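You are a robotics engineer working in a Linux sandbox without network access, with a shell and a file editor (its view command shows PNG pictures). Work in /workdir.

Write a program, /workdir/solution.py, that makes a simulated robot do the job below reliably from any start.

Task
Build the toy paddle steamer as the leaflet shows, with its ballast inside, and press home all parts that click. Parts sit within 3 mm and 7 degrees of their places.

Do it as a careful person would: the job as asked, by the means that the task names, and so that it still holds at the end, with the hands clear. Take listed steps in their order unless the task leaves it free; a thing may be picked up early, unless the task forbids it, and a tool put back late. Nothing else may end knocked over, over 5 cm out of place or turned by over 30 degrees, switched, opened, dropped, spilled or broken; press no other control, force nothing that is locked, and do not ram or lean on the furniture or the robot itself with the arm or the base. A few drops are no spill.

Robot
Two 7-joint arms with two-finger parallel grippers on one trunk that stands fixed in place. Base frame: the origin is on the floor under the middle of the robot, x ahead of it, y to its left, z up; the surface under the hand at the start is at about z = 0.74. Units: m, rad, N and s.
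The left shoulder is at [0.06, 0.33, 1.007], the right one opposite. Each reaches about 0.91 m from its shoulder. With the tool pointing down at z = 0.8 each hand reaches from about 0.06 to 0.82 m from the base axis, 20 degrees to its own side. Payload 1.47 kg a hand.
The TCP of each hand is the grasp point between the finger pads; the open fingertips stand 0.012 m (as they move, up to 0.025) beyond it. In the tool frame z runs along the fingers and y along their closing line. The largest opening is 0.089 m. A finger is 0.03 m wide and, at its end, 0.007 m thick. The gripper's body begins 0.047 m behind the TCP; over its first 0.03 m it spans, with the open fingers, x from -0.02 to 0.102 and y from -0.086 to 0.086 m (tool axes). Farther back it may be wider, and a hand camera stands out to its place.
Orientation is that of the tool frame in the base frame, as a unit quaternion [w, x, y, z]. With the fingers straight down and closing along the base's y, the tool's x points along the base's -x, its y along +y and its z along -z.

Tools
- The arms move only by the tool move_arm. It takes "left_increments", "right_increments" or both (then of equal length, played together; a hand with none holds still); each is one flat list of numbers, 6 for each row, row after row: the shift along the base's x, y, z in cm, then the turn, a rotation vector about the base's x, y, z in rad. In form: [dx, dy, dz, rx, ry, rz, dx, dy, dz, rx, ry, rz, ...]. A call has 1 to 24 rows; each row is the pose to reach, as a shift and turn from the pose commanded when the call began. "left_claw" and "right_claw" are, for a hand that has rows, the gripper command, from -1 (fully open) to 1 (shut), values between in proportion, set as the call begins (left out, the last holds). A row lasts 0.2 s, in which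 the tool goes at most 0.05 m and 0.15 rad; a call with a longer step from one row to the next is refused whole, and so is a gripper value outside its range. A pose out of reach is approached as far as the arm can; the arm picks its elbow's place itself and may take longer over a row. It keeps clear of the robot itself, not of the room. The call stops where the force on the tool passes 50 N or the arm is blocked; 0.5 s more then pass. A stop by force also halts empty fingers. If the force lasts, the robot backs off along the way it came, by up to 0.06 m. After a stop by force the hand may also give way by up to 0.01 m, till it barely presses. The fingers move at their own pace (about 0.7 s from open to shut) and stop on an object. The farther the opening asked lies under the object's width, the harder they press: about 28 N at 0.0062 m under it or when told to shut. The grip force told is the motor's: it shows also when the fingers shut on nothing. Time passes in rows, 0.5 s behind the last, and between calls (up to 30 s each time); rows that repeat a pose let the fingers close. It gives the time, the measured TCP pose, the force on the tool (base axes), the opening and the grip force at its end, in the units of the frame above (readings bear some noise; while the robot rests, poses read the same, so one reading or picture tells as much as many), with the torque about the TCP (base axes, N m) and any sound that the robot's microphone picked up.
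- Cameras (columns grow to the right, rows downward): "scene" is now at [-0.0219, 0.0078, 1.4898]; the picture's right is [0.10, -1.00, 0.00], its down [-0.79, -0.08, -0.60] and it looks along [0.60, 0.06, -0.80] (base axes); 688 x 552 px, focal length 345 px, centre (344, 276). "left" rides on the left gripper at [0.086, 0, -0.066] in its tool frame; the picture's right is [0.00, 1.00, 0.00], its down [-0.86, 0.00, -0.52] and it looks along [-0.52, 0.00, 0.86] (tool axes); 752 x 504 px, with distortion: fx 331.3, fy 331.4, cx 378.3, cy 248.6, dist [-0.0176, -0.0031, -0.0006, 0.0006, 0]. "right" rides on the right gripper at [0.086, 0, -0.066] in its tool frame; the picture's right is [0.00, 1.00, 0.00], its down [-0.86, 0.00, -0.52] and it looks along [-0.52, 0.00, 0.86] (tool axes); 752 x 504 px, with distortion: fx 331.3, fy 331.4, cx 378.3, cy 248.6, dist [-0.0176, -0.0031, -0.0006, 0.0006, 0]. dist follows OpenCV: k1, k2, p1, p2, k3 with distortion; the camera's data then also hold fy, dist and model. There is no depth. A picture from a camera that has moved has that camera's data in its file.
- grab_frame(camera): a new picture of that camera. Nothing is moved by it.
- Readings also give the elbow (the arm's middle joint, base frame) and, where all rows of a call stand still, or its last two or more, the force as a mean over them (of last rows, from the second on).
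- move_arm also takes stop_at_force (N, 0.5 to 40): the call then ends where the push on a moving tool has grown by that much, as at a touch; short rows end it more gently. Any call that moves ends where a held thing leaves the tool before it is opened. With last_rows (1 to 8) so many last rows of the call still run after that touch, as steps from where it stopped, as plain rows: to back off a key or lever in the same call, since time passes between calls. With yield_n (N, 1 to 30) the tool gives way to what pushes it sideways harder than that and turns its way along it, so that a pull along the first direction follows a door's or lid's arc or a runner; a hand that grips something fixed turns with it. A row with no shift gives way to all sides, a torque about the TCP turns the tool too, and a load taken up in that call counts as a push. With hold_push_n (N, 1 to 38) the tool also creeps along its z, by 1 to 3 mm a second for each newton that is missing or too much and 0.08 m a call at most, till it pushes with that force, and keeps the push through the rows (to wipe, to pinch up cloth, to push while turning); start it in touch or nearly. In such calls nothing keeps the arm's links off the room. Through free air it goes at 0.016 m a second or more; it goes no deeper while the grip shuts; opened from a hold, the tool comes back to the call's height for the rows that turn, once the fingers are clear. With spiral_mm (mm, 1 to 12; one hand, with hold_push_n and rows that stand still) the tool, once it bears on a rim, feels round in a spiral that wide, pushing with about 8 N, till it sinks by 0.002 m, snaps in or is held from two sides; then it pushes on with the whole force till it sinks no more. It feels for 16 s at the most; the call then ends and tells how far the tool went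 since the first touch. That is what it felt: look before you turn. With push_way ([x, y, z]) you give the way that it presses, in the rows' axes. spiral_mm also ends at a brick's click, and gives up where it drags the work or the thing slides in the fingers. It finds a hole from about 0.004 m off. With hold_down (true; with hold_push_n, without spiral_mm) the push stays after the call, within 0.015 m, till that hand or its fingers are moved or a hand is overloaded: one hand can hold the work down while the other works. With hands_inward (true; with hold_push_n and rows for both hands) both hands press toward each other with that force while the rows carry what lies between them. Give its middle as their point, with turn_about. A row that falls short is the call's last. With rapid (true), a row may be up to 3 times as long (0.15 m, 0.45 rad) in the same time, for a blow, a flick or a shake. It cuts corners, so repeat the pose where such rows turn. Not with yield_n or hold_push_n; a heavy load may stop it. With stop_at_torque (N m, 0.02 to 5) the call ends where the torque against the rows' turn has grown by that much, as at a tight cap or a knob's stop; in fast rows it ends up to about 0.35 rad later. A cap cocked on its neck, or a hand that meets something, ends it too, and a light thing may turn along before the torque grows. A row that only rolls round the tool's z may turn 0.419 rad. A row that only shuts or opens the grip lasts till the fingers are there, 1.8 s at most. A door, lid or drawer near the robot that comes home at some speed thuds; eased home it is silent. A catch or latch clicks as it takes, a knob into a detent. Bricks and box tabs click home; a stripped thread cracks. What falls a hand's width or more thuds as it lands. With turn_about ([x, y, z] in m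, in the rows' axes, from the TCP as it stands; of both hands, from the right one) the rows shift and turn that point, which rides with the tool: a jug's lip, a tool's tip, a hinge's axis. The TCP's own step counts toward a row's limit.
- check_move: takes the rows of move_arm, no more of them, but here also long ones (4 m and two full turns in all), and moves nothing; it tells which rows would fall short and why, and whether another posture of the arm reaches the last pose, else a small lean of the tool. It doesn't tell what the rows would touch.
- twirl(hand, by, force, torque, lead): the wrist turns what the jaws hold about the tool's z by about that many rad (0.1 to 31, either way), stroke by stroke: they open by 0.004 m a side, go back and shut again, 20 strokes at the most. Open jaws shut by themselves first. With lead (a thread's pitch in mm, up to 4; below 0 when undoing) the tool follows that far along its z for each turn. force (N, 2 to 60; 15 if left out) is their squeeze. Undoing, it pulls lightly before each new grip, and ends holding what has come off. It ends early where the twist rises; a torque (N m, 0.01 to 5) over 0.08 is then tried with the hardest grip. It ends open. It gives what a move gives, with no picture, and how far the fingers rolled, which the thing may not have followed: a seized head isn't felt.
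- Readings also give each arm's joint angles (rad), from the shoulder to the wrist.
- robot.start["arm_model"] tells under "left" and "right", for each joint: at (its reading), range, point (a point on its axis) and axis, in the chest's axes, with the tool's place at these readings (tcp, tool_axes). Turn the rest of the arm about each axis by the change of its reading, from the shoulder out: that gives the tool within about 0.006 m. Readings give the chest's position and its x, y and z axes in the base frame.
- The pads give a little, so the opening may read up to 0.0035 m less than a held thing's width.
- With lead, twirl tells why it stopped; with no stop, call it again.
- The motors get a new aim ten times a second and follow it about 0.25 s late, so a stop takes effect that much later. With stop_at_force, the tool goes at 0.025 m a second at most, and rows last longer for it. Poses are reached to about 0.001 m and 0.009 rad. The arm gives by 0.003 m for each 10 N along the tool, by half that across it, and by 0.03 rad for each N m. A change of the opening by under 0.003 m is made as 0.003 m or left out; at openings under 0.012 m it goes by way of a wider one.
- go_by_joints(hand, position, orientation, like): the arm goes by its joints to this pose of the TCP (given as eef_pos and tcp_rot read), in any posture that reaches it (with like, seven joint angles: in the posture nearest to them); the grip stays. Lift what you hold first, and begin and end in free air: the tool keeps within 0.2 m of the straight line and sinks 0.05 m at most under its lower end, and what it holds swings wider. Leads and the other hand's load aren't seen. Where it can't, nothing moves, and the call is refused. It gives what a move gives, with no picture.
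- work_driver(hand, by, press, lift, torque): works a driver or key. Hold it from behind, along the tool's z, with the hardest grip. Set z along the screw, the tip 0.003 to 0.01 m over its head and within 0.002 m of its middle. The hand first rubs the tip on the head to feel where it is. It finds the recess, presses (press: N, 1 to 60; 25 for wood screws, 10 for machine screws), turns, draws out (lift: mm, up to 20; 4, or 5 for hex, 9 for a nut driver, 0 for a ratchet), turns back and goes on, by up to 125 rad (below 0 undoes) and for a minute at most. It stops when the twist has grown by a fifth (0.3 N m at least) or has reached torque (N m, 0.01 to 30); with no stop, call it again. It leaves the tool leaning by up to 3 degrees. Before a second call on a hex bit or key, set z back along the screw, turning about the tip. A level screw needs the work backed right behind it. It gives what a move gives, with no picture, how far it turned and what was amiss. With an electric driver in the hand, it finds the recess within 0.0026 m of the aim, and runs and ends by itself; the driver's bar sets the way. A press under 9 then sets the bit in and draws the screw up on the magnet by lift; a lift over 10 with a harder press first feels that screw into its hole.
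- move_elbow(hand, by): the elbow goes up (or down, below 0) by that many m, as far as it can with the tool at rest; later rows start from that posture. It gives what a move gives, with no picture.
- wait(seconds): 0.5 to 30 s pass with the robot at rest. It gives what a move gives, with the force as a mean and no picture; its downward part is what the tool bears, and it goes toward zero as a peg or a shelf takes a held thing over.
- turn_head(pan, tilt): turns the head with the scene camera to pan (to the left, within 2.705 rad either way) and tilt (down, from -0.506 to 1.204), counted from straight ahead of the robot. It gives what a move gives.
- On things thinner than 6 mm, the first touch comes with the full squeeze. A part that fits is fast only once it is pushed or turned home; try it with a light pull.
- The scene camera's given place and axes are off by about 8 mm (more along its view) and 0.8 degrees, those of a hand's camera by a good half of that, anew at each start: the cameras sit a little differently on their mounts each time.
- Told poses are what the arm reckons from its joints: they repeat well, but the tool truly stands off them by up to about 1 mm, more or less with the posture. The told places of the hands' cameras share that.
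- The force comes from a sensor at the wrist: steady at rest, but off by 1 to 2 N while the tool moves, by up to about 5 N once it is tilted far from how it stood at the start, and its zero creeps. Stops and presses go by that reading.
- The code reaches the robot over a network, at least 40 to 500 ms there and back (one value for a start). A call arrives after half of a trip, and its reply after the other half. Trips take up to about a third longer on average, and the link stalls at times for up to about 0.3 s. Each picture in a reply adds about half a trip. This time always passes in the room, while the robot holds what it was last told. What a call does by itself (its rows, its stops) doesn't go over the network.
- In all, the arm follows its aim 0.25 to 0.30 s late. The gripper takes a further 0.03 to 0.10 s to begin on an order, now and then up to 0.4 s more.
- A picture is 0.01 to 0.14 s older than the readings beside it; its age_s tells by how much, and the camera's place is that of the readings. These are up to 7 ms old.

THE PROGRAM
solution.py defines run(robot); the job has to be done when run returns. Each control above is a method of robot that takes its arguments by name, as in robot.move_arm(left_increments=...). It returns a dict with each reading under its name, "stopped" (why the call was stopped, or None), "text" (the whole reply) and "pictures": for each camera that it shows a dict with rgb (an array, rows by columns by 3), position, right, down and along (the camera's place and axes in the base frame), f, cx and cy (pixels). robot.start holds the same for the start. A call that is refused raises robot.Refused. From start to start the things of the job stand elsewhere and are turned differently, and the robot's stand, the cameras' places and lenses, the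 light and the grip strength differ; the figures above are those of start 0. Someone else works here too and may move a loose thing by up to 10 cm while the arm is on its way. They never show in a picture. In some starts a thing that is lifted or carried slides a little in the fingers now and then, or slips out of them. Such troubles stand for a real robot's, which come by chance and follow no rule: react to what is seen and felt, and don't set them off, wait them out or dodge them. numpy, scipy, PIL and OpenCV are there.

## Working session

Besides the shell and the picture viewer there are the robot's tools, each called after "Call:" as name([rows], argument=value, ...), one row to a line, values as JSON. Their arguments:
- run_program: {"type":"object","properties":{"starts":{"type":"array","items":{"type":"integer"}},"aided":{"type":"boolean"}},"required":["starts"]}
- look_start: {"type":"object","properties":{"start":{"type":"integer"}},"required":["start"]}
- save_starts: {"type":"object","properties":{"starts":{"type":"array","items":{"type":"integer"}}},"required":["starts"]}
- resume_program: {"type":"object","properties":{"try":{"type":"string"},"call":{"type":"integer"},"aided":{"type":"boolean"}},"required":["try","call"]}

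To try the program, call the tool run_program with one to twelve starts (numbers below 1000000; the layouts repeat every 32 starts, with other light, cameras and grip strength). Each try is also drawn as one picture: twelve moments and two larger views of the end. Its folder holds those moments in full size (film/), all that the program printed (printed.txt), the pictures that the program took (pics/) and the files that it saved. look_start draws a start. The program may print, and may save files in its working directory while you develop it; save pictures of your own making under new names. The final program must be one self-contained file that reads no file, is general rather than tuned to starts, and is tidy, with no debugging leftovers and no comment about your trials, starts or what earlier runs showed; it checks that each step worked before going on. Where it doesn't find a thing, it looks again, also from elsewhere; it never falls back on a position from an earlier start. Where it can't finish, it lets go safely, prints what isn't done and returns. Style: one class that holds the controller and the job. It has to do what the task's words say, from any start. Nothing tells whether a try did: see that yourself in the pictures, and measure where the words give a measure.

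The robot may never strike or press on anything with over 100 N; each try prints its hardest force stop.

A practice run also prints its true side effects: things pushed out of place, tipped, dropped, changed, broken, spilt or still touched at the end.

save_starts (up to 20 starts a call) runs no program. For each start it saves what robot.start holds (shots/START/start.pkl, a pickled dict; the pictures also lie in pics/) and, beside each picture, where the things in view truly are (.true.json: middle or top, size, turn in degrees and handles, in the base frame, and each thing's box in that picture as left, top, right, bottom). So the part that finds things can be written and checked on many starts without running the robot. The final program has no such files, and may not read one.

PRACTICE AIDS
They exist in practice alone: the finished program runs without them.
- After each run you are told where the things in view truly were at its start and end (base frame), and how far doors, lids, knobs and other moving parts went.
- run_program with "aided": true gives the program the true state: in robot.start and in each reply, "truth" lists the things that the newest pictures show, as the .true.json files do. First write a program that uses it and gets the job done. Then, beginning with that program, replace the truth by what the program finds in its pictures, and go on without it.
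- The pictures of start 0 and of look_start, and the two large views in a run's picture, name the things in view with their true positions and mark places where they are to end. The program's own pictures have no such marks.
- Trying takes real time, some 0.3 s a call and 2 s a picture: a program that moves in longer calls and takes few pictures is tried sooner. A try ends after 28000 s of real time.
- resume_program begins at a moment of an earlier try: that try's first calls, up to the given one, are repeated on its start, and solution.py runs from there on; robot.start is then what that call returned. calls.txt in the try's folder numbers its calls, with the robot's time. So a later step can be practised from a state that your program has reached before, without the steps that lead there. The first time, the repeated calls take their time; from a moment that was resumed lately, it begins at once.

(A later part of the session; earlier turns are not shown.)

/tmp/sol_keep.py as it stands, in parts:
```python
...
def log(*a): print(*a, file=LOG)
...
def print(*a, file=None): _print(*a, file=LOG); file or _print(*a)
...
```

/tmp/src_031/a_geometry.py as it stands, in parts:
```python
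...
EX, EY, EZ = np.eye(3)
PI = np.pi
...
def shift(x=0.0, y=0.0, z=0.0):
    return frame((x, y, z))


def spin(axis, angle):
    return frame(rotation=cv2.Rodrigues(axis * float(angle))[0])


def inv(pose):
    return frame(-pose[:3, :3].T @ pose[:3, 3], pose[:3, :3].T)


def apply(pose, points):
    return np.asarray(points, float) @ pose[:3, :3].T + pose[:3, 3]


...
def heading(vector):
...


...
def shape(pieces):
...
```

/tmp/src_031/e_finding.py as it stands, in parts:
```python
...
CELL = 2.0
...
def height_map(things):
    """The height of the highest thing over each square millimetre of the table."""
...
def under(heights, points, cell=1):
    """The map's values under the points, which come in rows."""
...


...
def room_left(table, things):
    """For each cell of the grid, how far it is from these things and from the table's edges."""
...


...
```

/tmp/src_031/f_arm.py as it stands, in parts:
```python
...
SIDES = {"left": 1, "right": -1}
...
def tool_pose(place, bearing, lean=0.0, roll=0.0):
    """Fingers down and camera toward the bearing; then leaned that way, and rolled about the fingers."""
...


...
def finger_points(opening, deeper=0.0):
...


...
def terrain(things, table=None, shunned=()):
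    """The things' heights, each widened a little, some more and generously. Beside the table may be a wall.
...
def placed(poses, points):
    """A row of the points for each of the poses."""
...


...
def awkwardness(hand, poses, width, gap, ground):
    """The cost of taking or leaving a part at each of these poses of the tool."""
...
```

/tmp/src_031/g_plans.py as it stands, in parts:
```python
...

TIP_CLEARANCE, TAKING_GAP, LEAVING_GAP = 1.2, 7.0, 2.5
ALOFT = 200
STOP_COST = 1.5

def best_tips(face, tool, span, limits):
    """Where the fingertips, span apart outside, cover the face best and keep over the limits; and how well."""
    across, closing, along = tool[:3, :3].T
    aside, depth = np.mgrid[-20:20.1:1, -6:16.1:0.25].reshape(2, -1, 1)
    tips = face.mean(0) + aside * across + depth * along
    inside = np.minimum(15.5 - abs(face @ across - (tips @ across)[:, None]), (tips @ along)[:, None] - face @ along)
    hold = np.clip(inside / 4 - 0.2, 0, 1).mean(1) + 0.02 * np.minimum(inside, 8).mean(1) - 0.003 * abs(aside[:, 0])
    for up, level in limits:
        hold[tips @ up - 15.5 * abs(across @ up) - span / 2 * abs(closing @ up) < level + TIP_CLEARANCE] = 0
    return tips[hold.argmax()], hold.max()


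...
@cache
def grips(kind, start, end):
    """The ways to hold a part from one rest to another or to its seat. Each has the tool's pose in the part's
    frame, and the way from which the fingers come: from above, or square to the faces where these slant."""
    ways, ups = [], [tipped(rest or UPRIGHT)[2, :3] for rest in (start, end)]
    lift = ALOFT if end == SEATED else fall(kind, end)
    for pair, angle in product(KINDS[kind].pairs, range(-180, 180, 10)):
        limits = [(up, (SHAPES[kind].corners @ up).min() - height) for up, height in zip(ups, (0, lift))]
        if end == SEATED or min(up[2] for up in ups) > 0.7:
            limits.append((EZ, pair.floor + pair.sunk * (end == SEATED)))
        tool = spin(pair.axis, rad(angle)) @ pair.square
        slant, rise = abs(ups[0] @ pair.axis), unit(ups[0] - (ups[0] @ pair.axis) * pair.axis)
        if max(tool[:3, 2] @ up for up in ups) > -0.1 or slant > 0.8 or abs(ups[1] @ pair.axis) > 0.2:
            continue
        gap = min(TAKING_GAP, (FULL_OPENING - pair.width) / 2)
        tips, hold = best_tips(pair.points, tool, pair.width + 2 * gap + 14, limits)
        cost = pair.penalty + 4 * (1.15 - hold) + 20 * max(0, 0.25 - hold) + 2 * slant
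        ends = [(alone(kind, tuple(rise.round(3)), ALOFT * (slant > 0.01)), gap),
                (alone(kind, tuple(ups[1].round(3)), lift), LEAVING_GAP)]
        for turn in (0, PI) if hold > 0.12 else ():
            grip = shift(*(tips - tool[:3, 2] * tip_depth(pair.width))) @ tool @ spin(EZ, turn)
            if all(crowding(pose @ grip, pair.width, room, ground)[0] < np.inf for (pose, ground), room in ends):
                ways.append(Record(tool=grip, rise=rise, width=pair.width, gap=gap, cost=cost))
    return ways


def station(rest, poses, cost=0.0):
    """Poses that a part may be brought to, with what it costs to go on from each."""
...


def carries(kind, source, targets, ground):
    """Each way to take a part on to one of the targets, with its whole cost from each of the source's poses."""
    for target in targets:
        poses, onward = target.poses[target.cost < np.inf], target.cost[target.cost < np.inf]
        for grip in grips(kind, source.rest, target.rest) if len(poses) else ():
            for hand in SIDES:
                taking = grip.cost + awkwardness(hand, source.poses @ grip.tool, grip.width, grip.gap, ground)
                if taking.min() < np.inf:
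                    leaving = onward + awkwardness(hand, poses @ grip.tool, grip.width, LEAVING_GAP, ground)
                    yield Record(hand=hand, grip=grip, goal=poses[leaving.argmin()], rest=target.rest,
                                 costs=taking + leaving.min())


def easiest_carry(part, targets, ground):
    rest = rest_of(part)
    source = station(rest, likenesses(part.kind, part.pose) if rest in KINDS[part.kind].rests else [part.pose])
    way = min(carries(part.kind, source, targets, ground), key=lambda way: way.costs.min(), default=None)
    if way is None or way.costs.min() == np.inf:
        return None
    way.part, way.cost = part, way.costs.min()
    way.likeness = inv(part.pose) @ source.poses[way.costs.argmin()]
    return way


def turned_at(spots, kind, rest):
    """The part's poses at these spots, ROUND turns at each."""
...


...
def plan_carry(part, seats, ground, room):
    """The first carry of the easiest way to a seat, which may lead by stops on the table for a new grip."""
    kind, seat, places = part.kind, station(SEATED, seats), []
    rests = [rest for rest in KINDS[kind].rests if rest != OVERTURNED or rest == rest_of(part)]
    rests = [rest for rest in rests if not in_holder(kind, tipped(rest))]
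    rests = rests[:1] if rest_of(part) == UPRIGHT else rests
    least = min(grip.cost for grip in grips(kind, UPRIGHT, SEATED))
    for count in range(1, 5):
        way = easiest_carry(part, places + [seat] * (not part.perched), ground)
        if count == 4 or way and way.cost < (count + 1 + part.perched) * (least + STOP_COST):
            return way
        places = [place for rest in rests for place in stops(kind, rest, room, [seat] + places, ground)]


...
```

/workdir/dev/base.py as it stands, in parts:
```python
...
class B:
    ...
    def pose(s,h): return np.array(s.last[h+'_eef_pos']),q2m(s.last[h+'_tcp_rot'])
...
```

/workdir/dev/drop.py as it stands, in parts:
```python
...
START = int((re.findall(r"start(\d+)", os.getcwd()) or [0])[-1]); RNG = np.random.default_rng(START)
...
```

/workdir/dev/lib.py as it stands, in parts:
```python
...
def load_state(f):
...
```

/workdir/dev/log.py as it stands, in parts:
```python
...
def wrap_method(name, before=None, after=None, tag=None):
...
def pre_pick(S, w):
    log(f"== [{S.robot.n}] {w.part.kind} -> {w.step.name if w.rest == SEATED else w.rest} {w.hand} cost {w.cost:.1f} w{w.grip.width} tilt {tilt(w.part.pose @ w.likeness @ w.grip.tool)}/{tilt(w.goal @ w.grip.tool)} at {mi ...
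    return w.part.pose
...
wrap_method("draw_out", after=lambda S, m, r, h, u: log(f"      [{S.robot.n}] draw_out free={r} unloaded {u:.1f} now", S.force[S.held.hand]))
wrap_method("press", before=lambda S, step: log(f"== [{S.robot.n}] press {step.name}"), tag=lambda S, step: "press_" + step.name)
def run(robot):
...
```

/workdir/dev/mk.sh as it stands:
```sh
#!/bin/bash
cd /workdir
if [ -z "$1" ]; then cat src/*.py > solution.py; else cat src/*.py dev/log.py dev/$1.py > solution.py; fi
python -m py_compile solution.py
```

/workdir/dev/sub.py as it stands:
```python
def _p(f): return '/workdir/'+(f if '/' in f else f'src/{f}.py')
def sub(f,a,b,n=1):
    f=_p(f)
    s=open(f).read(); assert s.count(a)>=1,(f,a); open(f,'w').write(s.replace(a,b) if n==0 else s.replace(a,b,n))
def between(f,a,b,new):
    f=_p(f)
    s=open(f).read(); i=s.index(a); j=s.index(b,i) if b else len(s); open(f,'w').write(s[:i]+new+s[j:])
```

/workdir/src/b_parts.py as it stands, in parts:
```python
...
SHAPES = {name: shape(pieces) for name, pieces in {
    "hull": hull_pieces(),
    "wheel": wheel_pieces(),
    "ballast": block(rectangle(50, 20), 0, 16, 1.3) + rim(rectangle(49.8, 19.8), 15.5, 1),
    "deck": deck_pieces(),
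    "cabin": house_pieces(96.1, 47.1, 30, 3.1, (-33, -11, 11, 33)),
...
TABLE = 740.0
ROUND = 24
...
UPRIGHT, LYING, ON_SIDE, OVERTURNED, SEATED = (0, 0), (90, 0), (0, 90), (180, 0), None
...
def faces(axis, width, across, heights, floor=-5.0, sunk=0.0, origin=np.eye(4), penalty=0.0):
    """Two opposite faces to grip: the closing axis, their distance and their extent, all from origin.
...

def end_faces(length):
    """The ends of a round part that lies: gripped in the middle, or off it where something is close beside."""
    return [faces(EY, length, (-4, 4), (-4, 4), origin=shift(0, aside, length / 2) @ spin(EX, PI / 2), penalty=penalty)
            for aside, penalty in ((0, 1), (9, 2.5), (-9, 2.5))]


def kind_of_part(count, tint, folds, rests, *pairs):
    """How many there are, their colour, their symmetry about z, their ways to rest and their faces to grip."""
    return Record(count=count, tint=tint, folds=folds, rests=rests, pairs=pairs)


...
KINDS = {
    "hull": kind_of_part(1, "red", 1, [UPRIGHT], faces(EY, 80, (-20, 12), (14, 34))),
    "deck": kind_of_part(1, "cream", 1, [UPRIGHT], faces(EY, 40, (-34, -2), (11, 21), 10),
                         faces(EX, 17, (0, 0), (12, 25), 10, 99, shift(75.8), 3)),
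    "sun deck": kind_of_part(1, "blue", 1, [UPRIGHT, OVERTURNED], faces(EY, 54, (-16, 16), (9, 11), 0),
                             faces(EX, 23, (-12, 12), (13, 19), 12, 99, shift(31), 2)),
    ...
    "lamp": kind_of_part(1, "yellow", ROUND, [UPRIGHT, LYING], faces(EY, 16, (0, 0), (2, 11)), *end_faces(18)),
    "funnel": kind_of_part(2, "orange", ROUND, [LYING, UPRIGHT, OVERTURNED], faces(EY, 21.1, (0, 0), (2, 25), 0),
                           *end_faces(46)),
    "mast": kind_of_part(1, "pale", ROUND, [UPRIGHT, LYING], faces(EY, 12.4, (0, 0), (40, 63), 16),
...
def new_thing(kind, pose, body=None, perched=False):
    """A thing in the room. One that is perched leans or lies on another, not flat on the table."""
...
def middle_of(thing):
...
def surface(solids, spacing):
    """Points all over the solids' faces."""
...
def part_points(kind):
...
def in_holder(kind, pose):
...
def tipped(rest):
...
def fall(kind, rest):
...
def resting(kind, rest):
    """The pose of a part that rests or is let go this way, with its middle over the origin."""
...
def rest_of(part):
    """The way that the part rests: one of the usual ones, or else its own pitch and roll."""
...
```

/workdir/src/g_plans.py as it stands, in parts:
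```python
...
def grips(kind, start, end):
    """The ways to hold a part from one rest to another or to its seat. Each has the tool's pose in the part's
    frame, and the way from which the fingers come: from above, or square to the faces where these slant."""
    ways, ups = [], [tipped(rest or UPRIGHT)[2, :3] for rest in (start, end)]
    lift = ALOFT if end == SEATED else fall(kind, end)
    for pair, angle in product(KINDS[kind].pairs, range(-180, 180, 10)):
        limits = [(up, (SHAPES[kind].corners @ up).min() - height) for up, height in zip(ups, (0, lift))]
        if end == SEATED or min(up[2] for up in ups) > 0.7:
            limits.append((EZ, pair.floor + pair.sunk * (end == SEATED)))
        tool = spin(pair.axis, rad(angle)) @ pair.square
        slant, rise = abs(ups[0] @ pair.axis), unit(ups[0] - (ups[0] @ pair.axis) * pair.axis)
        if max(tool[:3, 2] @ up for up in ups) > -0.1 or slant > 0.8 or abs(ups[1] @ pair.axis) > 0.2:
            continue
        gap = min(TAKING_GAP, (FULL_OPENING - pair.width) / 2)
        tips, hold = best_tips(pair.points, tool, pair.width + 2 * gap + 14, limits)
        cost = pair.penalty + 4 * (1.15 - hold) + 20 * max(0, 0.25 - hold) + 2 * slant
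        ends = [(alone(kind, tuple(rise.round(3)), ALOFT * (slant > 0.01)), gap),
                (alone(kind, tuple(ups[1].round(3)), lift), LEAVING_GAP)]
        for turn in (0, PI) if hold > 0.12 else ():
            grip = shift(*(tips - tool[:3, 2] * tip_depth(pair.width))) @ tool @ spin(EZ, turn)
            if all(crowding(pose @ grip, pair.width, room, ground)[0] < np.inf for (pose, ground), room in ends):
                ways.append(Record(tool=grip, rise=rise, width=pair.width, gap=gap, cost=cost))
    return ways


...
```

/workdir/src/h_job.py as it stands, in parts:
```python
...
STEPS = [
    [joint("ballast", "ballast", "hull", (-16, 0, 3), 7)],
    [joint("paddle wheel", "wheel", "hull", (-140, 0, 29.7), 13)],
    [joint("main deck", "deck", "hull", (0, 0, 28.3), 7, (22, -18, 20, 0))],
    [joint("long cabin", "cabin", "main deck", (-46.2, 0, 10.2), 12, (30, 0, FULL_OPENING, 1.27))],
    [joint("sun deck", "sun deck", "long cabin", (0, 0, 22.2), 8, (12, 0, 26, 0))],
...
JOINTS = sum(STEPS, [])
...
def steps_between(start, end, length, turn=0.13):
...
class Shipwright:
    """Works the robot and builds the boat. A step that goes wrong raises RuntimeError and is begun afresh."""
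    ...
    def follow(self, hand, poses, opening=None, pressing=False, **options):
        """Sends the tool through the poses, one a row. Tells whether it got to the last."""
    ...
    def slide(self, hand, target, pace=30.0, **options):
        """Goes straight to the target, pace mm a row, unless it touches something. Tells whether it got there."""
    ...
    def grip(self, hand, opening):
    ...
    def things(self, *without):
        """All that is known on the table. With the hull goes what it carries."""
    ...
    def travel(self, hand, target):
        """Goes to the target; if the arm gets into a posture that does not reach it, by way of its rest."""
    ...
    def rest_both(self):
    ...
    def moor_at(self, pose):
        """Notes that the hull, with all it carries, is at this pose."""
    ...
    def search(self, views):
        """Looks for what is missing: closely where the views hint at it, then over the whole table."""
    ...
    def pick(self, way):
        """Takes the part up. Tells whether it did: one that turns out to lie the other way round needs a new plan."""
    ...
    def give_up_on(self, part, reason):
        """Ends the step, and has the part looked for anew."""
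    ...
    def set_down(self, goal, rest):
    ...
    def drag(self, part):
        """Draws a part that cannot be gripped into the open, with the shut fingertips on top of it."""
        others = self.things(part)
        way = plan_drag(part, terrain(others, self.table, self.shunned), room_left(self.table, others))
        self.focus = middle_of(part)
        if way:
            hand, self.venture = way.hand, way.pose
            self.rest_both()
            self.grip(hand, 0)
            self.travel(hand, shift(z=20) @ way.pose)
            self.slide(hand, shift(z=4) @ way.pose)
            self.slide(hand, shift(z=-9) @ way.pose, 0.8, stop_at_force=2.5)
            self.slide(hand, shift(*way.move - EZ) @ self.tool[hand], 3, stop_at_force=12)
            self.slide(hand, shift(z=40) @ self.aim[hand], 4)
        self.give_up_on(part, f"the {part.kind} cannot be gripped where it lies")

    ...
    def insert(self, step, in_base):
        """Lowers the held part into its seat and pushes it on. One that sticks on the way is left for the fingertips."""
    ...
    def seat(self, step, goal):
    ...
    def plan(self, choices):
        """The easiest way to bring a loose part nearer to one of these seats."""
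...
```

```bash
cd /workdir && python - <<'E'
import sys; sys.path.insert(0,'dev')
from sub import *
sub('h_job','''            self.slide(hand, shift(*way.move - EZ) @ self.tool[hand], 3, stop_at_force=12)
''','''            path = [self.aim[hand]] * 4 + steps_between(self.aim[hand], shift(*way.move) @ self.aim[hand], 3)
            self.follow(hand, path, pressing=True, hold_push_n=4, push_way=[0, 0, -1])
            self.aim[hand] = self.tool[hand]
''')
sub('g_plans','''        if end == SEATED or min(up[2] for up in ups) > 0.7:''','''        if end == SEATED or pair.floor > 0 or min(up[2] for up in ups) > 0.7:''')
sub('b_parts','''faces(EY, 21.1, (0, 0), (2, 25), 0),
                           *end_faces(46)),''','''faces(EY, 21.1, (0, 0), (2, 25), 0),
                           faces(EY, 16.2, (0, 0), (30, 44), 27, penalty=2.5), *end_faces(46)),''')
E
cat > /tmp/t.py <<'E'
exec(open('/workdir/dev/lib.py').read())
for n in (340,369,482):
    S=load_state(f'/workdir/runs/031_start108/state{n:04d}.pkl')
    p=[t for t in S.loose if t.kind=='funnel'][0]
    t=time.time(); w=S.plan(STEPS[5][1:])
    print(n,middle_of(p),p.perched, w and (w.hand,w.rest,w.grip.width,round(w.cost,1),apply(w.goal,p.shape.middle), np.degrees(np.arccos(-(p.pose@w.likeness@w.grip.tool)[2,2])).round()),round(time.time()-t,1))
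E
python /tmp/t.py
python dev/x.py 031_start108 340 'verbose()
p=[t for t in S.loose if t.kind=="funnel"][0]
try: S.drag(p)
except RuntimeError: pass'
```

```text
340 [597.09  -5.01 750.19] False ('left', None, 16.2, np.float64(6.1), array([563.38,  57.41, 836.27]), np.float64(10.0)) 9.0
369 [598.95  -3.09 750.19] False ('left', None, 16.2, np.float64(6.1), array([562.88,  56.79, 836.04]), np.float64(10.0)) 8.6
482 [599.31   1.86 750.19] False ('left', None, 16.2, np.float64(6.1), array([562.58,  57.34, 836.03]), np.float64(10.0)) 8.7
```

Call:
resume_program(try="031_start108", call=340, aided=true)

```text
start 108: the program ran to its end; ended at 797 s after 10 calls; force stops 0; side effects: none; picture: runs/033_start108/film.png
truly, at the start (base frame, m): toy hull middle [0.653, 0.06, 0.76], turned -15.0 degrees; ballast block middle [0.613, 0.235, 0.748], turned -119.0 degrees; paddle wheel middle [0.508, 0.193, 0.762], turned -77.0 degrees; funnel band middle [0.544, -0.232, 0.747], turned 141.0 degrees; funnel band middle [0.468, -0.323, 0.747], turned -27.0 degrees; toy mast middle [0.76, -0.377, 0.781], turned -94.0 degrees; life ring middle [0.68, -0.278, 0.744], turned 76.0 degrees; main deck middle [0.804, 0.328, 0.753], turned -42.0 degrees; long cabin middle [0.606, 0.388, 0.755], turned -90.0 degrees; sun deck middle [0.507, 0.386, 0.752], turned -147.0 degrees; wheelhouse middle [0.725, -0.106, 0.753], turned 42.0 degrees; wheelhouse roof middle [0.505, -0.096, 0.747], turned -77.0 degrees; toy funnel middle [0.595, -0.059, 0.75], turned 107.0 degrees; toy barrel middle [0.613, -0.32, 0.749], turned -68.0 degrees; toy funnel middle [0.513, -0.167, 0.75], turned -72.0 degrees; toy barrel middle [0.742, -0.209, 0.749], turned -101.0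 degrees
truly, at the end (base frame, m): toy hull middle [0.584, 0.079, 0.76], turned 46.0 degrees; paddle wheel middle [0.504, -0.006, 0.77], turned -134.0 degrees; funnel band middle [0.544, -0.232, 0.747], turned 141.0 degrees; funnel band middle [0.468, -0.323, 0.747], turned -27.0 degrees; toy mast middle [0.76, -0.377, 0.781], turned -94.0 degrees; life ring middle [0.68, -0.278, 0.744], turned 76.0 degrees; main deck middle [0.6, 0.096, 0.782], turned 46.0 degrees; long cabin middle [0.569, 0.063, 0.794], turned -134.0 degrees; sun deck middle [0.569, 0.063, 0.813], turned 46.0 degrees; wheelhouse middle [0.725, -0.106, 0.753], turned 42.0 degrees; wheelhouse roof middle [0.504, -0.1, 0.747], turned -74.0 degrees; toy funnel middle [0.618, 0.012, 0.751], turned 28.0 degrees; toy barrel middle [0.613, -0.32, 0.749], turned -68.0 degrees; toy funnel middle [0.543, 0.036, 0.836], turned -15.0 degrees; mast holder middle [0.76, -0.377, 0.749], turned -94.0 degrees; leaflet middle [1.009, -0.013, 0.873], turned -81.0 degrees
```

```bash
cd /workdir && tail -6 runs/033_start108/log.txt | cut -c1-200; python dev/sh.py 031_start98 $(grep -n "" /dev/null; ls runs/031_start98 | grep examine_band | grep jpg | sed -n '28,30p' | cut -c2-5 | tr '\n' ',' | sed 's/,$//'),1195 2 0.5
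```

```text
    344 right 17 True [597.3  -5.1 900.3] [ 0.2 -0.1  0.7 -0.3  0.1 -0.3] [ 0.1 -0.6  0.7] [ 0.4  0.6  0.2  1.4 -0.1  1.2  1.1] 0.0
    346 right 22 True [596.9  -5.2 804.4] [-0.2 -0.2 -0.3 -0.2  0.1 -0.1] [ 0.  -0.3  0.6] [ 0.4  0.7  0.2  1.5 -0.2  0.9  1.1] 0.0
    347 right 1 True [596.8  -4.8 788.9] [-0.3  0.2  0.2  0.4  0.   0.3] [ 0.2 -0.2  0.9] [ 0.4  0.7  0.2  1.5 -0.2  0.9  1.1] 0.0
    348 right 17 False [597.3  -4.8 784.6] [0.2 0.2 8.9 0.4 0.  0.3] [ 0.1 -0.4  0.6] [ 0.4  0.8  0.2  1.5 -0.2  0.9  1.1] 0.0
    349 right 14 True [602.4 -31.5 780.3] [-0.4  0.8 -4.3 -0.1 -0.1 -0.3] [-0.3 -0.1  3.7] [ 0.4  0.7  0.2  1.6 -0.2  0.9  1.1] 0.0
    350 right 11 False [602.  -32.5 818.2] [-0.4 -1.  -2.1 -0.1  0.  -0. ] [-0.2 -0.7  0. ] [ 0.4  0.7  0.2  1.6 -0.1  0.9  1.1] 0.0
```

View /tmp/m.png

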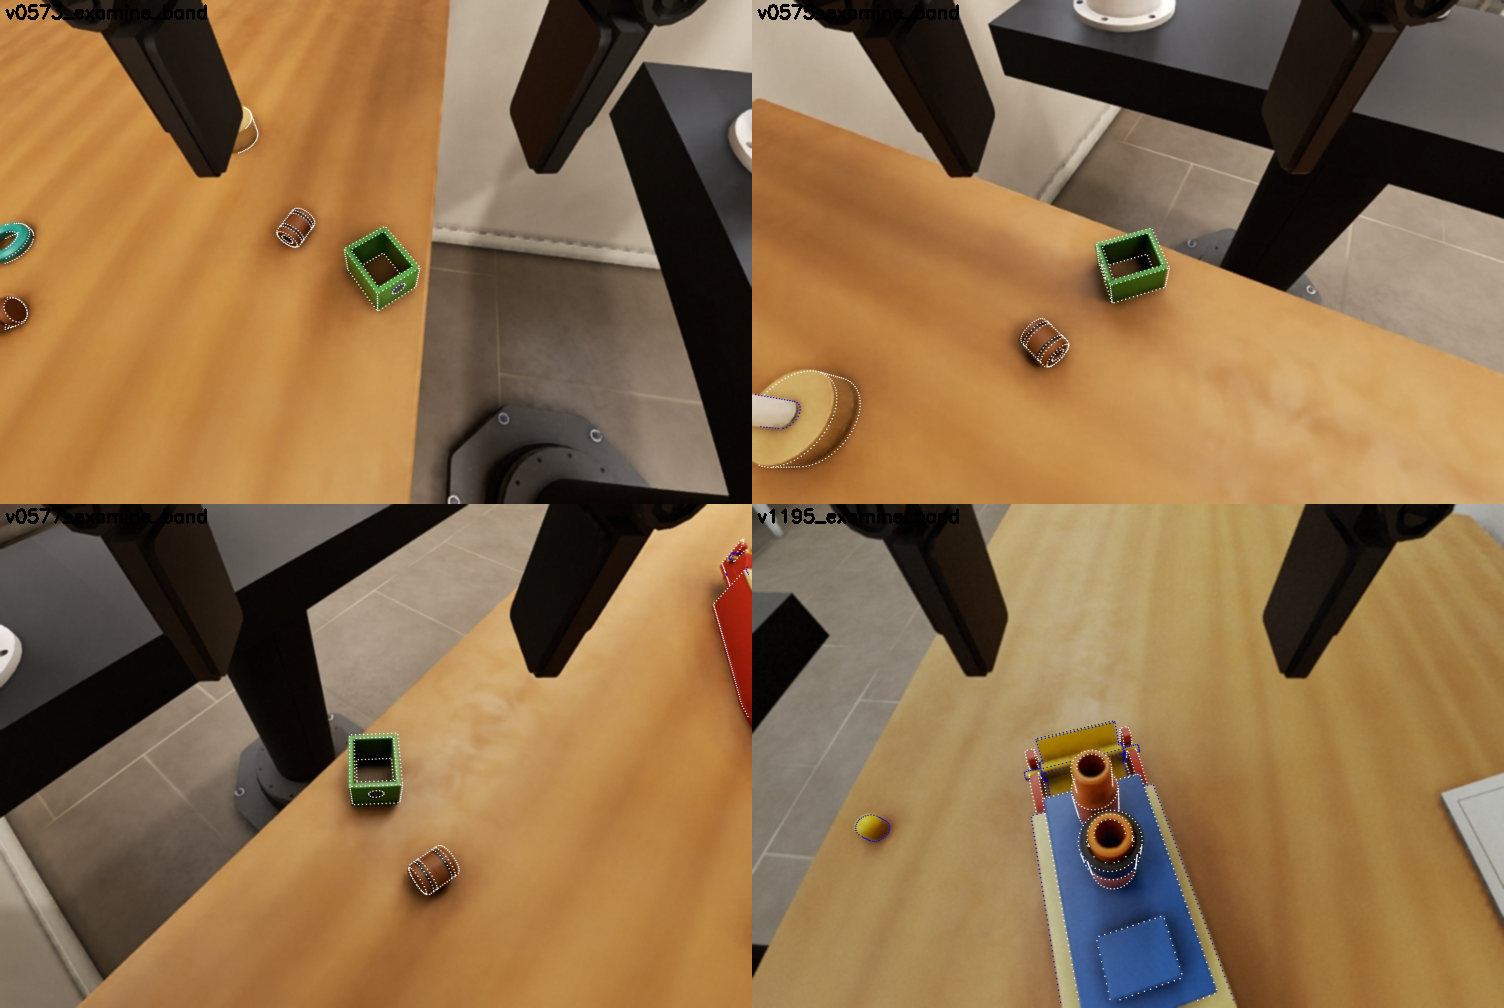

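```bash
cd /workdir && cat > dev/t_beside.py <<'E'
exec(open('/workdir/dev/lib.py').read())
rng=np.random.default_rng(int(sys.argv[1])); N=int(sys.argv[2]); kinds=sys.argv[3].split(',')
S=load_state(sorted(glob.glob('/workdir/runs/031_start32/state*.pkl'))[-1])
full=dict(S.boat); names=[j.name for j in JOINTS]
for kind in kinds:
    step=[j for j in JOINTS if j.kind==kind][-1]
    S.boat={k:v for k,v in full.items() if k=='hull' or names.index(k)<names.index(step.name)}
    for rest in KINDS[kind].rests:
        if in_holder(kind,tipped(rest)): continue
        res=[]; t0=time.time()
        for i in range(N):
            S.moor_at(shift(rng.uniform(540,620),rng.uniform(0,120),TABLE)@spin(EZ,rng.uniform(-PI,PI)))
            hull=S.boat['hull']; H=height_map(S.boat.values())
            yaw=rng.uniform(-PI,PI) if rng.random()<0.5 or KINDS[kind].folds!=ROUND else heading(hull.pose[:3,0])+PI*rng.integers(2)+rng.normal()*0.1
            x,side=rng.uniform(-140,80),rng.choice([-1,1])
            for y in np.arange(120,10,-0.5):
                pose=shift(*apply(hull.pose,np.array([x,side*y,0]))[:2])@spin(EZ,yaw)@resting(kind,rest)
                if under(H,placed(pose,surface(SHAPES[kind].solids,4) if 0 else part_points(kind))).max()>TABLE: break
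            pose=shift(*(hull.pose[:3,1]*side*1.0))@pose
            p=new_thing(kind,pose); S.loose=[p]; S.shunned=[]
            w=S.plan([step]); res.append(f'{w.cost:.0f}' if w else f'NONE({x:.0f},{np.degrees((yaw-heading(hull.pose[:3,0])+PI)%(2*PI)-PI)*side:.0f})')
        print(kind,rest,' '.join(res),f'{time.time()-t0:.0f}s',flush=True)
E
(timeout 550 python dev/t_beside.py 1 8 funnel,band,lamp,ring > /tmp/b1.txt 2>&1 &) ; timeout 550 python dev/t_beside.py 2 8 barrel,mast,roof,wheelhouse > /tmp/b2.txt 2>&1; sleep 5; cat /tmp/b1.txt /tmp/b2.txt
```

```text
funnel (90, 0) 15 15 NONE(-82,-25) NONE(-21,169) NONE(31,-39) NONE(1,179) NONE(26,-179) NONE(-98,176) 137s
funnel (0, 0) 4 4 4 5 5 6 4 5 8s
funnel (180, 0) NONE(-57,0) NONE(-60,-9) NONE(-71,63) NONE(-9,1) NONE(-111,49) NONE(72,-178) 10 11 120s
band (0, 0) NONE(27,17) NONE(-136,-44) 5 NONE(-7,54) NONE(-58,-113) NONE(-7,-3) NONE(-85,65) NONE(-133,-4) 34s
band (90, 0) NONE(-28,-2) NONE(-98,-15) NONE(46,-2) NONE(-8,9) NONE(-7,3) NONE(-122,49) NONE(42,1) 11 96s
lamp (0, 0) NONE(-3,-177) NONE(-133,-10) 5 NONE(-126,69) NONE(-13,-178) NONE(-17,-163) NONE(-126,172) NONE(-127,-138) 34s
lamp (90, 0) NONE(-13,-73) NONE(37,180) NONE(-25,107) NONE(-27,176) NONE(-30,-50) NONE(6,-3) NONE(-95,-16) NONE(12,-166) 89s
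barrel (90, 0) NONE(20,-77) NONE(-45,-2) NONE(-99,179) NONE(-36,-54) NONE(10,79) NONE(-44,-174) NONE(-25,174) NONE(44,-70) 105s
barrel (0, 0) 14 NONE(-118,101) 15 NONE(-131,-178) NONE(42,1) NONE(-129,121) 15 14 49s
barrel (180, 0) NONE(7,141) NONE(-121,170) NONE(-20,5) NONE(54,177) 14 NONE(40,94) NONE(13,6) 17 95s
mast (90, 0) 12 NONE(-106,6) NONE(-115,179) 6 5 NONE(-37,-6) NONE(-78,-8) 5 56s
roof (0, 0) 5 NONE(-126,-132) 6 6 NONE(-83,79) NONE(-48,-163) NONE(-100,95) NONE(4,111) 51s
roof (180, 0) 22 16 NONE(16,-120) NONE(-38,74) NONE(-57,156) NONE(5,156) NONE(-1,36) 13 81s
wheelhouse (0, 0) NONE(47,-82) NONE(-59,52) NONE(51,-6) NONE(-6,149) NONE(-99,-85) NONE(-71,67) NONE(10,-57) NONE(-95,-129) 49s
```

```bash
cd /workdir && cat /tmp/b2.txt | tail -4; python - <<'E'
import glob,re
runs=0; done=0
for f in sorted(glob.glob('runs/0*/log.txt')):
    L=open(f).read().split('\n'); st=int(re.search(r'start(\d+)',f)[1])
    if not any(l.startswith('errors') for l in L) or st//32 in (3,5): continue
    runs+=1
    for i,l in enumerate(L):
        if 'slipped out' in l:
            j=max(k for k in range(i) if L[k].startswith('=='))
            at=re.search(r'at \[(.*?)\]',L[j]); c0=int(re.search(r'\[(\d+)\]',L[j])[1])
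            c=[re.search(r'\[(\d+)\]',x) for x in L[j+1:i+2]]; c=[int(m[1]) for m in c if m]
            found=[re.search(r'found \S+ at (\[.*?\]) (.*)',x) for x in L[i:i+25]]; found=[m for m in found if m]
            hull=[re.search(r'hull (\[.*?\])',x) for x in L[i:i+40]]; hull=[m[1] for m in hull if m]
            print(f[5:17],L[j].split('] ')[1][:26].ljust(26),'from',at and at[1],'calls',(c[-1]-c0) if c else '?','sighted' if any('held' in x.lower() and 'thing' not in x for x in L[j:i]) else '       ','->',found and found[0][1],found and found[0][2][5:],'hull',hull[:1])
print(runs)
E
```

```text
mast (90, 0) 12 NONE(-106,6) NONE(-115,179) 6 5 NONE(-37,-6) NONE(-78,-8) 5 56s
roof (0, 0) 5 NONE(-126,-132) 6 6 NONE(-83,79) NONE(-48,-163) NONE(-100,95) NONE(4,111) 51s
roof (180, 0) 22 16 NONE(16,-120) NONE(-38,74) NONE(-57,156) NONE(5,156) NONE(-1,36) 13 81s
wheelhouse (0, 0) NONE(47,-82) NONE(-59,52) NONE(51,-6) NONE(-6,149) NONE(-99,-85) NONE(-71,67) NONE(10,-57) NONE(-95,-129) 49s
008_start7/l deck -> main deck left cos from 737. 281. calls 9         -> [] [] hull ['[637.  135.3]']
009_start4/l cabin -> long cabin left c from 554. 484. calls 9         -> [] [] hull ['[563.2  -7.8]']
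010_start6/l band -> fore band right co from  629. -372. calls 11         -> [ 607. -322.  747.] (0, 0) perched False hull ['[574.8  78.4]']
011_start2/l ballast -> ballast left co from 471. 232. calls 10         -> [472. 232. 748.] (0, 0) perched False hull ['[603.2  99.6]']
011_start3/l deck -> main deck left cos from 710. 324. calls 9         -> [708. 326. 753.] (0, 0) perched False hull ['[572.6  65.7]']
011_start4/l sun deck -> sun deck left  from 393. 370. calls 9         -> [469. 228. 752.] (0, 0) perched False hull ['[627.3 -50.7]']
011_start4/l barrel -> (20, 0) right co from  443. -390. calls 11 sighted -> [516. 175. 751.] (180, 0) perched False hull ['[631.1 -50.9]']
011_start9/l wheelhouse -> wheelhouse l from  436. -143. calls 11         -> [475. -23. 753.] (0, 0) perched False hull ['[603.3 -85.2]']
013_start12/ band -> aft band right cos from  468. -324. calls 10         -> [ 497. -189.  747.] (0, 0) perched False hull ['[617.3 119.3]']
013_start12/ band -> fore band right co from  544. -233. calls 9         -> [ 577. -114.  747.] (0, 0) perched False hull ['[617.4 118.7]']
013_start13/ wheelhouse -> wheelhouse r from  479. -248. calls 10         -> [ 508. -119.  753.] (0, 0) perched False hull ['[565.3  57.1]']
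013_start32/ cabin -> long cabin left c from 510. 520. calls 9         -> [516. 468. 755.] (0, 0) perched False hull ['[557.9  13.8]']
013_start32/ barrel -> (20, 0) right co from 701. -47. calls 10         -> [693. -39. 751.] (0, 0) perched False hull ['[563.2  10.5]']
013_start36/ deck -> main deck left cos from 691. 335. calls 8         -> [691. 335. 753.] (0, 0) perched False hull ['[564.   -8.1]']
013_start37/ band -> aft band right cos from  652. -447. calls 9         -> [ 635. -370.  751.] (90, 0) perched False hull ['[607.8  16.9]']
013_start9/l funnel -> fore funnel righ from 470. 235. calls 11         -> [] [] hull []
014_start73/ cabin -> long cabin left c from 542. 464. calls 9         -> [550. 392. 755.] (0, 0) perched False hull ['[601.5 -79. ]']
014_start73/ cabin -> long cabin left c from 550. 392. calls 9         -> [558. 210. 755.] (0, 0) perched False hull ['[600.3 -79.5]']
014_start74/ ballast -> ballast left co from 397. 236. calls 8         -> [397. 237. 748.] (0, 0) perched False hull ['[577.4 183.6]']
026_start12/ deck -> main deck left cos from 804. 329. calls 9         -> [756. 252. 753.] (0, 0) perched False hull ['[596.5  96.7]']
026_start2/l funnel -> fore funnel left from 784.  56. calls 9         -> [784.  52. 750.] (90, 0) perched False hull ['[602.9 102.2]']
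026_start36/ funnel -> fore funnel left from 695. 145. calls 10         -> [714. 260. 750.] (90, 0) perched False hull ['[565.7  -8.5]']
026_start36/ barrel -> port barrel righ from 695.  10. calls 10         -> [753. -82. 749.] (90, 0) perched False hull ['[569.   -5.1]']
026_start9/l funnel -> (90, 0) right co from  828. -337. calls 11         -> [ 846. -406.  750.] (90, 0) perched False hull ['[600.1 -85.3]']
029_start39/ cabin -> long cabin left c from 615. 458. calls 10         -> [614. 455. 755.] (0, 0) perched False hull ['[552.7  40.9]']
029_start39/ barrel -> (90, 0) left cos from 786.  28. calls 11         -> [665. -94. 749.] (90, 0) perched False hull ['[556.4  40.6]']
029_start40/ barrel -> (90, 0) right co from 454. -12. calls 10         -> [479.  -7. 749.] (90, 0) perched False hull ['[591.  -23.6]']
029_start41/ barrel -> (90, 0) right co from  540. -480. calls 9         -> [ 718. -235.  749.] (90, 0) perched False hull ['[604.  -87.5]']
029_start46/ deck -> main deck left cos from 779. 456. calls 9         -> [733. 380. 753.] (0, 0) perched False hull ['[619.8 113.7]']
031_start34/ ballast -> ballast left co from 471. 232. calls 10         -> [471. 232. 748.] (0, 0) perched False hull ['[602.4  98. ]']
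031_start37/ band -> fore band right co from  620. -337. calls 9         -> [ 644. -239.  747.] (0, 0) perched False hull ['[611.6  11.8]']
59
```

```bash
cd /workdir && for f in $(grep -l "cannot be gripped" runs/0*/log.txt); do echo "## $f"; grep -E "cannot be gripped|found|^end" $f | grep -B1 -A1 "cannot be gripped" | grep -v "^--" | grep -v Setback | sed -E 's/examine (.*) at \[[^]]*\] found/\1/' | cut -c1-90 | head -7; done
```

```text
## runs/014_start106/log.txt
  ballast 0.74 at [578. 184. 759.] rest (11, 120) perched True
  ballast 0.46 at [333. 309. 818.] rest (0, 0) perched True
  ballast 0.58 at [617. 508. 748.] rest (0, 0) perched False
  ballast 0.73 at [578. 184. 760.] rest (10, 122) perched True
## runs/014_start108/log.txt
  funnel 0.87 at [ 602. -132.  750.] rest (90, 0) perched False
  funnel 0.87 at [878. -54. 750.] rest (90, 0) perched False
  funnel 0.89 at [878. -54. 750.] rest (90, 0) perched False
  funnel 0.84 at [877. -54. 750.] rest (90, 0) perched False
  funnel 0.86 at [878. -54. 750.] rest (90, 0) perched False
  funnel 0.89 at [878. -54. 750.] rest (90, 0) perched False
end 404 984.0 1257 done 7 fast 4
## runs/014_start98/log.txt
  deck 0.80 at [636. 111. 753.] rest (0, 0) perched False
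  deck 0.80 at [636. 111. 753.] rest (0, 0) perched False
  deck 0.79 at [636. 111. 753.] rest (0, 0) perched False
  deck 0.81 at [636. 111. 753.] rest (0, 0) perched False
end 481 1354.7 1564 done 3 fast 0
## runs/026_start36/log.txt
  barrel 0.68 at [753. -82. 749.] rest (90, 0) perched False
  barrel 0.76 at [739. -80. 749.] rest (90, 0) perched False
## runs/026_start74/log.txt
  roof 0.92 at [598. 178. 845.] rest (1, -13) perched True
  roof 0.88 at [598. 178. 845.] rest (1, -13) perched True
  roof 0.91 at [598. 178. 845.] rest (1, -13) perched True
  roof 0.91 at [598. 179. 845.] rest (2, -13) perched True
end 721 1671.6 1934 done 11 fast 6
## runs/026_start9/log.txt
  funnel 0.91 at [ 846. -406.  750.] rest (90, 0) perched False
  funnel 0.91 at [ 847. -406.  750.] rest (90, 0) perched False
  funnel 0.94 at [ 847. -406.  750.] rest (90, 0) perched False
  funnel 0.89 at [ 847. -406.  750.] rest (90, 0) perched False
  funnel 0.90 at [ 847. -406.  750.] rest (90, 0) perched False
end 378 955.5 1241 done 7 fast 4
## runs/027_start9/log.txt
    self.give_up_on(part, f"the {part.kind} cannot be gripped where it lies")
RuntimeError: the funnel cannot be gripped where it lies
## runs/029_start98/log.txt
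  sun deck 0.73 at [712. 245. 753.] rest (180, 0) perched True
  sun deck 0.77 at [693. 221. 753.] rest (180, 0) perched True
  sun deck 0.80 at [695. 199. 753.] rest (180, 0) perched True
  sun deck 0.75 at [694. 198. 753.] rest (180, 0) perched True
end 460 1219.1 1252 done 5 fast 2
## runs/031_start108/log.txt
  funnel 0.85 at [597.  -5. 750.] rest (90, 0) perched False
  funnel 0.85 at [599.  -3. 750.] rest (90, 0) perched False
  funnel 0.83 at [599.  -1. 750.] rest (90, 0) perched False
  funnel 0.81 at [598.   1. 750.] rest (90, 0) perched False
  funnel 0.81 at [599.   1. 750.] rest (90, 0) perched False
  funnel 0.76 at [599.   2. 750.] rest (90, 0) perched False
end 495 1223.5 1342 done 7 fast 4
## runs/031_start98/log.txt
  band 0.85 at [441. 134. 747.] rest (0, 0) perched False
  band 0.62 at [584. 208. 768.] rest (77, 0) perched True
  band 0.47 at [586. 210. 773.] rest (112, 0) perched True
  band 0.74 at [586. 220. 751.] rest (90, 0) perched False
end 1197 3348.3 3068 done 9 fast 5
```

```bash
cd /workdir && python - <<'E'
import sys; sys.path.insert(0,'dev')
from sub import *
sub('h_job','hold_push_n=4, push_way','hold_push_n=3, push_way')
sub('b_parts','faces(EY, 16.2, (0, 0), (30, 44), 27, penalty=2.5)','faces(EY, 16.2, (0, 0), (30, 44), 27, 99, penalty=2.5)')
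between('b_parts','def end_faces','def kind_of_part','''def end_faces(length):
    """The ends of a round part that lies."""
    return faces(EY, length, (-4, 4), (-4, 4), origin=shift(z=length / 2) @ spin(EX, PI / 2), penalty=1)


''')
sub('b_parts','*end_faces','end_faces',0)
sub('g_plans','TIP_CLEARANCE, TAKING_GAP, LEAVING_GAP = 1.2, 7.0, 2.5','TIP_CLEARANCE, TAKING_GAP, TIGHT_GAP, LEAVING_GAP = 1.2, 7.0, 3.0, 2.5')
sub('g_plans','def best_tips(face, tool, span, limits):','def best_tips(face, tool, span, limits, asides):')
sub('g_plans','np.mgrid[-20:20.1:1, -6:16.1:0.25].reshape(2, -1, 1)','np.reshape(np.meshgrid(asides, np.arange(-6, 16.1, 0.25), indexing="ij"), (2, -1, 1))')
between('g_plans','def grips(kind','        limits = [(up,','''def grips(kind, start, end, tight=False):
    """The ways to hold a part from one rest to another or to its seat. Each has the tool's pose in the part's
    frame, and the way from which the fingers come: from above, or square to the faces where these slant.
    For a tight spot the fingers open less and may stand off the middle of the faces."""
    ways, ups = [], [tipped(rest or UPRIGHT)[2, :3] for rest in (start, end)]
    lift = ALOFT if end == SEATED else fall(kind, end)
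    for pair, angle, asides in product(KINDS[kind].pairs, range(-180, 180, 10), range(-22, 23, 2) if tight else [range(-20, 21)]):
''')
sub('g_plans','gap = min(TAKING_GAP, (FULL','gap = min(TIGHT_GAP if tight else TAKING_GAP, (FULL')
sub('g_plans','2 * gap + 14, limits)','2 * gap + 14, limits, asides)')
sub('g_plans','def carries(kind, source, targets, ground):','def carries(kind, source, targets, ground, tight=False):')
sub('g_plans','grips(kind, source.rest, target.rest) if','grips(kind, source.rest, target.rest, tight) if')
sub('g_plans','def easiest_carry(part, targets, ground):','def easiest_carry(part, targets, ground, tight=False):')
sub('g_plans','carries(part.kind, source, targets, ground), key','carries(part.kind, source, targets, ground, tight), key')
sub('g_plans','''        if count == 4 or way and way.cost < (count + 1 + part.perched) * (least + STOP_COST):
            return way
''','''        if way and (count == 4 or way.cost < (count + 1 + part.perched) * (least + STOP_COST)):
            return way
        if count == 4:
            return easiest_carry(part, [place for place in places if place.rest == rest_of(part)] or places, ground, True)
''')
E
grep -n "least = min" src/g_plans.py
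(timeout 570 python dev/t_beside.py 1 6 funnel,band,lamp,ring > /tmp/b1.txt 2>&1 &) ; timeout 570 python dev/t_beside.py 2 6 barrel,mast,roof,wheelhouse > /tmp/b2.txt 2>&1; sleep 2; cat /tmp/b1.txt /tmp/b2.txt
```

```text
137:    least = min(grip.cost for grip in grips(kind, UPRIGHT, SEATED))
funnel (90, 0) 9 9 10 9 10 9 71s
funnel (0, 0) NONE(26,-179) 13 16 11 12 11 30s
funnel (180, 0) 10 11 12 13 12 13 76s
band (0, 0) 7 5 NONE(-111,49) 2 6 5 28s
band (90, 0) 8 9 9 NONE(-7,54) 12 7 65s
lamp (0, 0) 7 6 8 11 6 8 36s
lamp (90, 0) 11 NONE(-122,49) 10 11 11 12 60s
ring (0, 0) 4 NONE(-126,69) NONE(-13,-178) NONE(-17,-163) 7 7 22s
ring (180, 0) NONE(-13,-73) 17 NONE(-25,107) NONE(-27,176) NONE(-30,-50) NONE(6,-3) 33s
barrel (90, 0) 10 14 11 15 10 12 61s
barrel (0, 0) NONE(-25,174) NONE(44,-70) 14 NONE(-118,101) 15 NONE(-131,-178) 22s
barrel (180, 0) 17 NONE(-129,121) 18 14 19 NONE(-121,170) 64s
mast (90, 0) NONE(-20,5) 13 11 8 NONE(13,6) NONE(-87,2) 37s
roof (0, 0) 3 6 5 7 5 6 72s
roof (180, 0) 21 17 NONE(-45,-71) 18 18 18 77s
wheelhouse (0, 0) 5 6 6 5 5 NONE(-83,117) 56s
wheelhouse (180, 0) 16 16 14 19 17 18 81s
wheelhouse (0, 90) NONE(-128,-36) 9 NONE(21,-73) NONE(-20,129) NONE(-4,80) NONE(-78,-118) 66s
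```

```bash
cd /workdir && cat >> dev/drop.py <<'E'
if START // 32 in (8, 9):
    _advance2, BESIDE = Shipwright.advance, {"funnel", "band", "wheelhouse", "roof", "ring", "barrel", "mast", "lamp"}
    def advance(S, choices):
        kind = choices[0].kind
        parts = [p for p in S.loose if p.kind == kind]
        if kind in BESIDE and parts:
            BESIDE.discard(kind)
            part, hull = parts[0], S.boat["hull"]
            rest = LYING if kind in ("funnel", "barrel", "mast") or kind in ("lamp", "band") and RNG.random() < 0.5 else UPRIGHT
            others = S.things(part); ground, room = terrain(others, S.table), room_left(S.table, others)
            spots = np.array([apply(hull.pose, np.array([x, y, 0.0])) * (1, 1, 0) for x in range(-90, 50, 15) for y in (-100, 100)])
            poses = turned_at(spots, kind, rest)
            cost = np.repeat(RNG.uniform(0, 3, len(spots)), ROUND) + RNG.uniform(0, 1, len(poses))
            cost[np.repeat(under(room, spots[None], CELL)[0] < 50, ROUND)] = np.inf
            way = easiest_carry(part, [station(rest, poses, cost)], ground)
            log("#### harness beside", kind, rest, bool(way))
            if way:
                way.step = choices[0]
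                if S.pick(way):
                    S.set_down(way.goal, way.rest)
                    local = apply(inv(hull.pose), apply(part.pose, part.shape.corners)); side = np.sign(local[0, 1])
                    inward, gap, span = -side * hull.pose[:3, 1], (side * local[:, 1]).min() - 40, np.ptp(local[:, 1])
                    start = apply(hull.pose, np.array([apply(inv(hull.pose), middle_of(part))[0], side * (40 + gap + span + 12), 0.0]))
                    best = []
                    for hand, lean, roll in product(SIDES, (0.45, 0.6), (PI / 2, -PI / 2)):
                        pose = tool_pose((0, 0, 0), heading(inward), lean, roll); tips = apply(pose, finger_points(0))
                        pose = shift(*(start + 3 * EZ - tips[tips[:, 2] < tips[:, 2].min() + 1].mean(0))) @ pose
                        end = shift(*inward * (gap + 9)) @ pose
                        best.append((awkwardness(hand, np.array([pose, end]), 0, 0, ground).sum(), hand, pose, end))
                    cost, hand, pose, end = min(best, key=lambda e: e[0])
                    log("#### harness sweeps", cost, gap)
                    if cost < np.inf:
                        S.rest_both(); S.grip(hand, 0); S.travel(hand, shift(z=30) @ pose); S.slide(hand, pose, 4)
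                        S.slide(hand, end, 1.5, stop_at_force=5); S.slide(hand, shift(*-inward * 8) @ S.aim[hand], 4); S.slide(hand, shift(z=50) @ S.aim[hand], 8)
                    S.venture = None; S.give_up_on(part, "HARNESS beside " + kind)
        return _advance2(S, choices)
    Shipwright.advance = advance
E
python - <<'E'
import sys; sys.path.insert(0,'/workdir/dev')
from sub import *
sub('dev/log.py','''wrap_method("press", before''','''wrap_method("drag", before=lambda S, p: log(f"== [{S.robot.n}] DRAG {p.kind} at {middle_of(p).round()}"))
wrap_method("press", before''')
sub('dev/log.py','w{w.grip.width} tilt','w{w.grip.width}{" TIGHT" * (w.grip.gap == TIGHT_GAP)} tilt')
sub('dev/an.py',"    for i,l in enumerate(L):\n        if l.startswith('=='): head=re.sub(r' clock.*','',l); continue","    for i,l in enumerate(L):\n        if l.startswith('=='):\n            head=re.sub(r' clock.*','',l)\n            if 'TIGHT' in l: print(head[:85]); shown=head\n            continue")
E
dev/mk.sh drop
```

```text
(no output)
```

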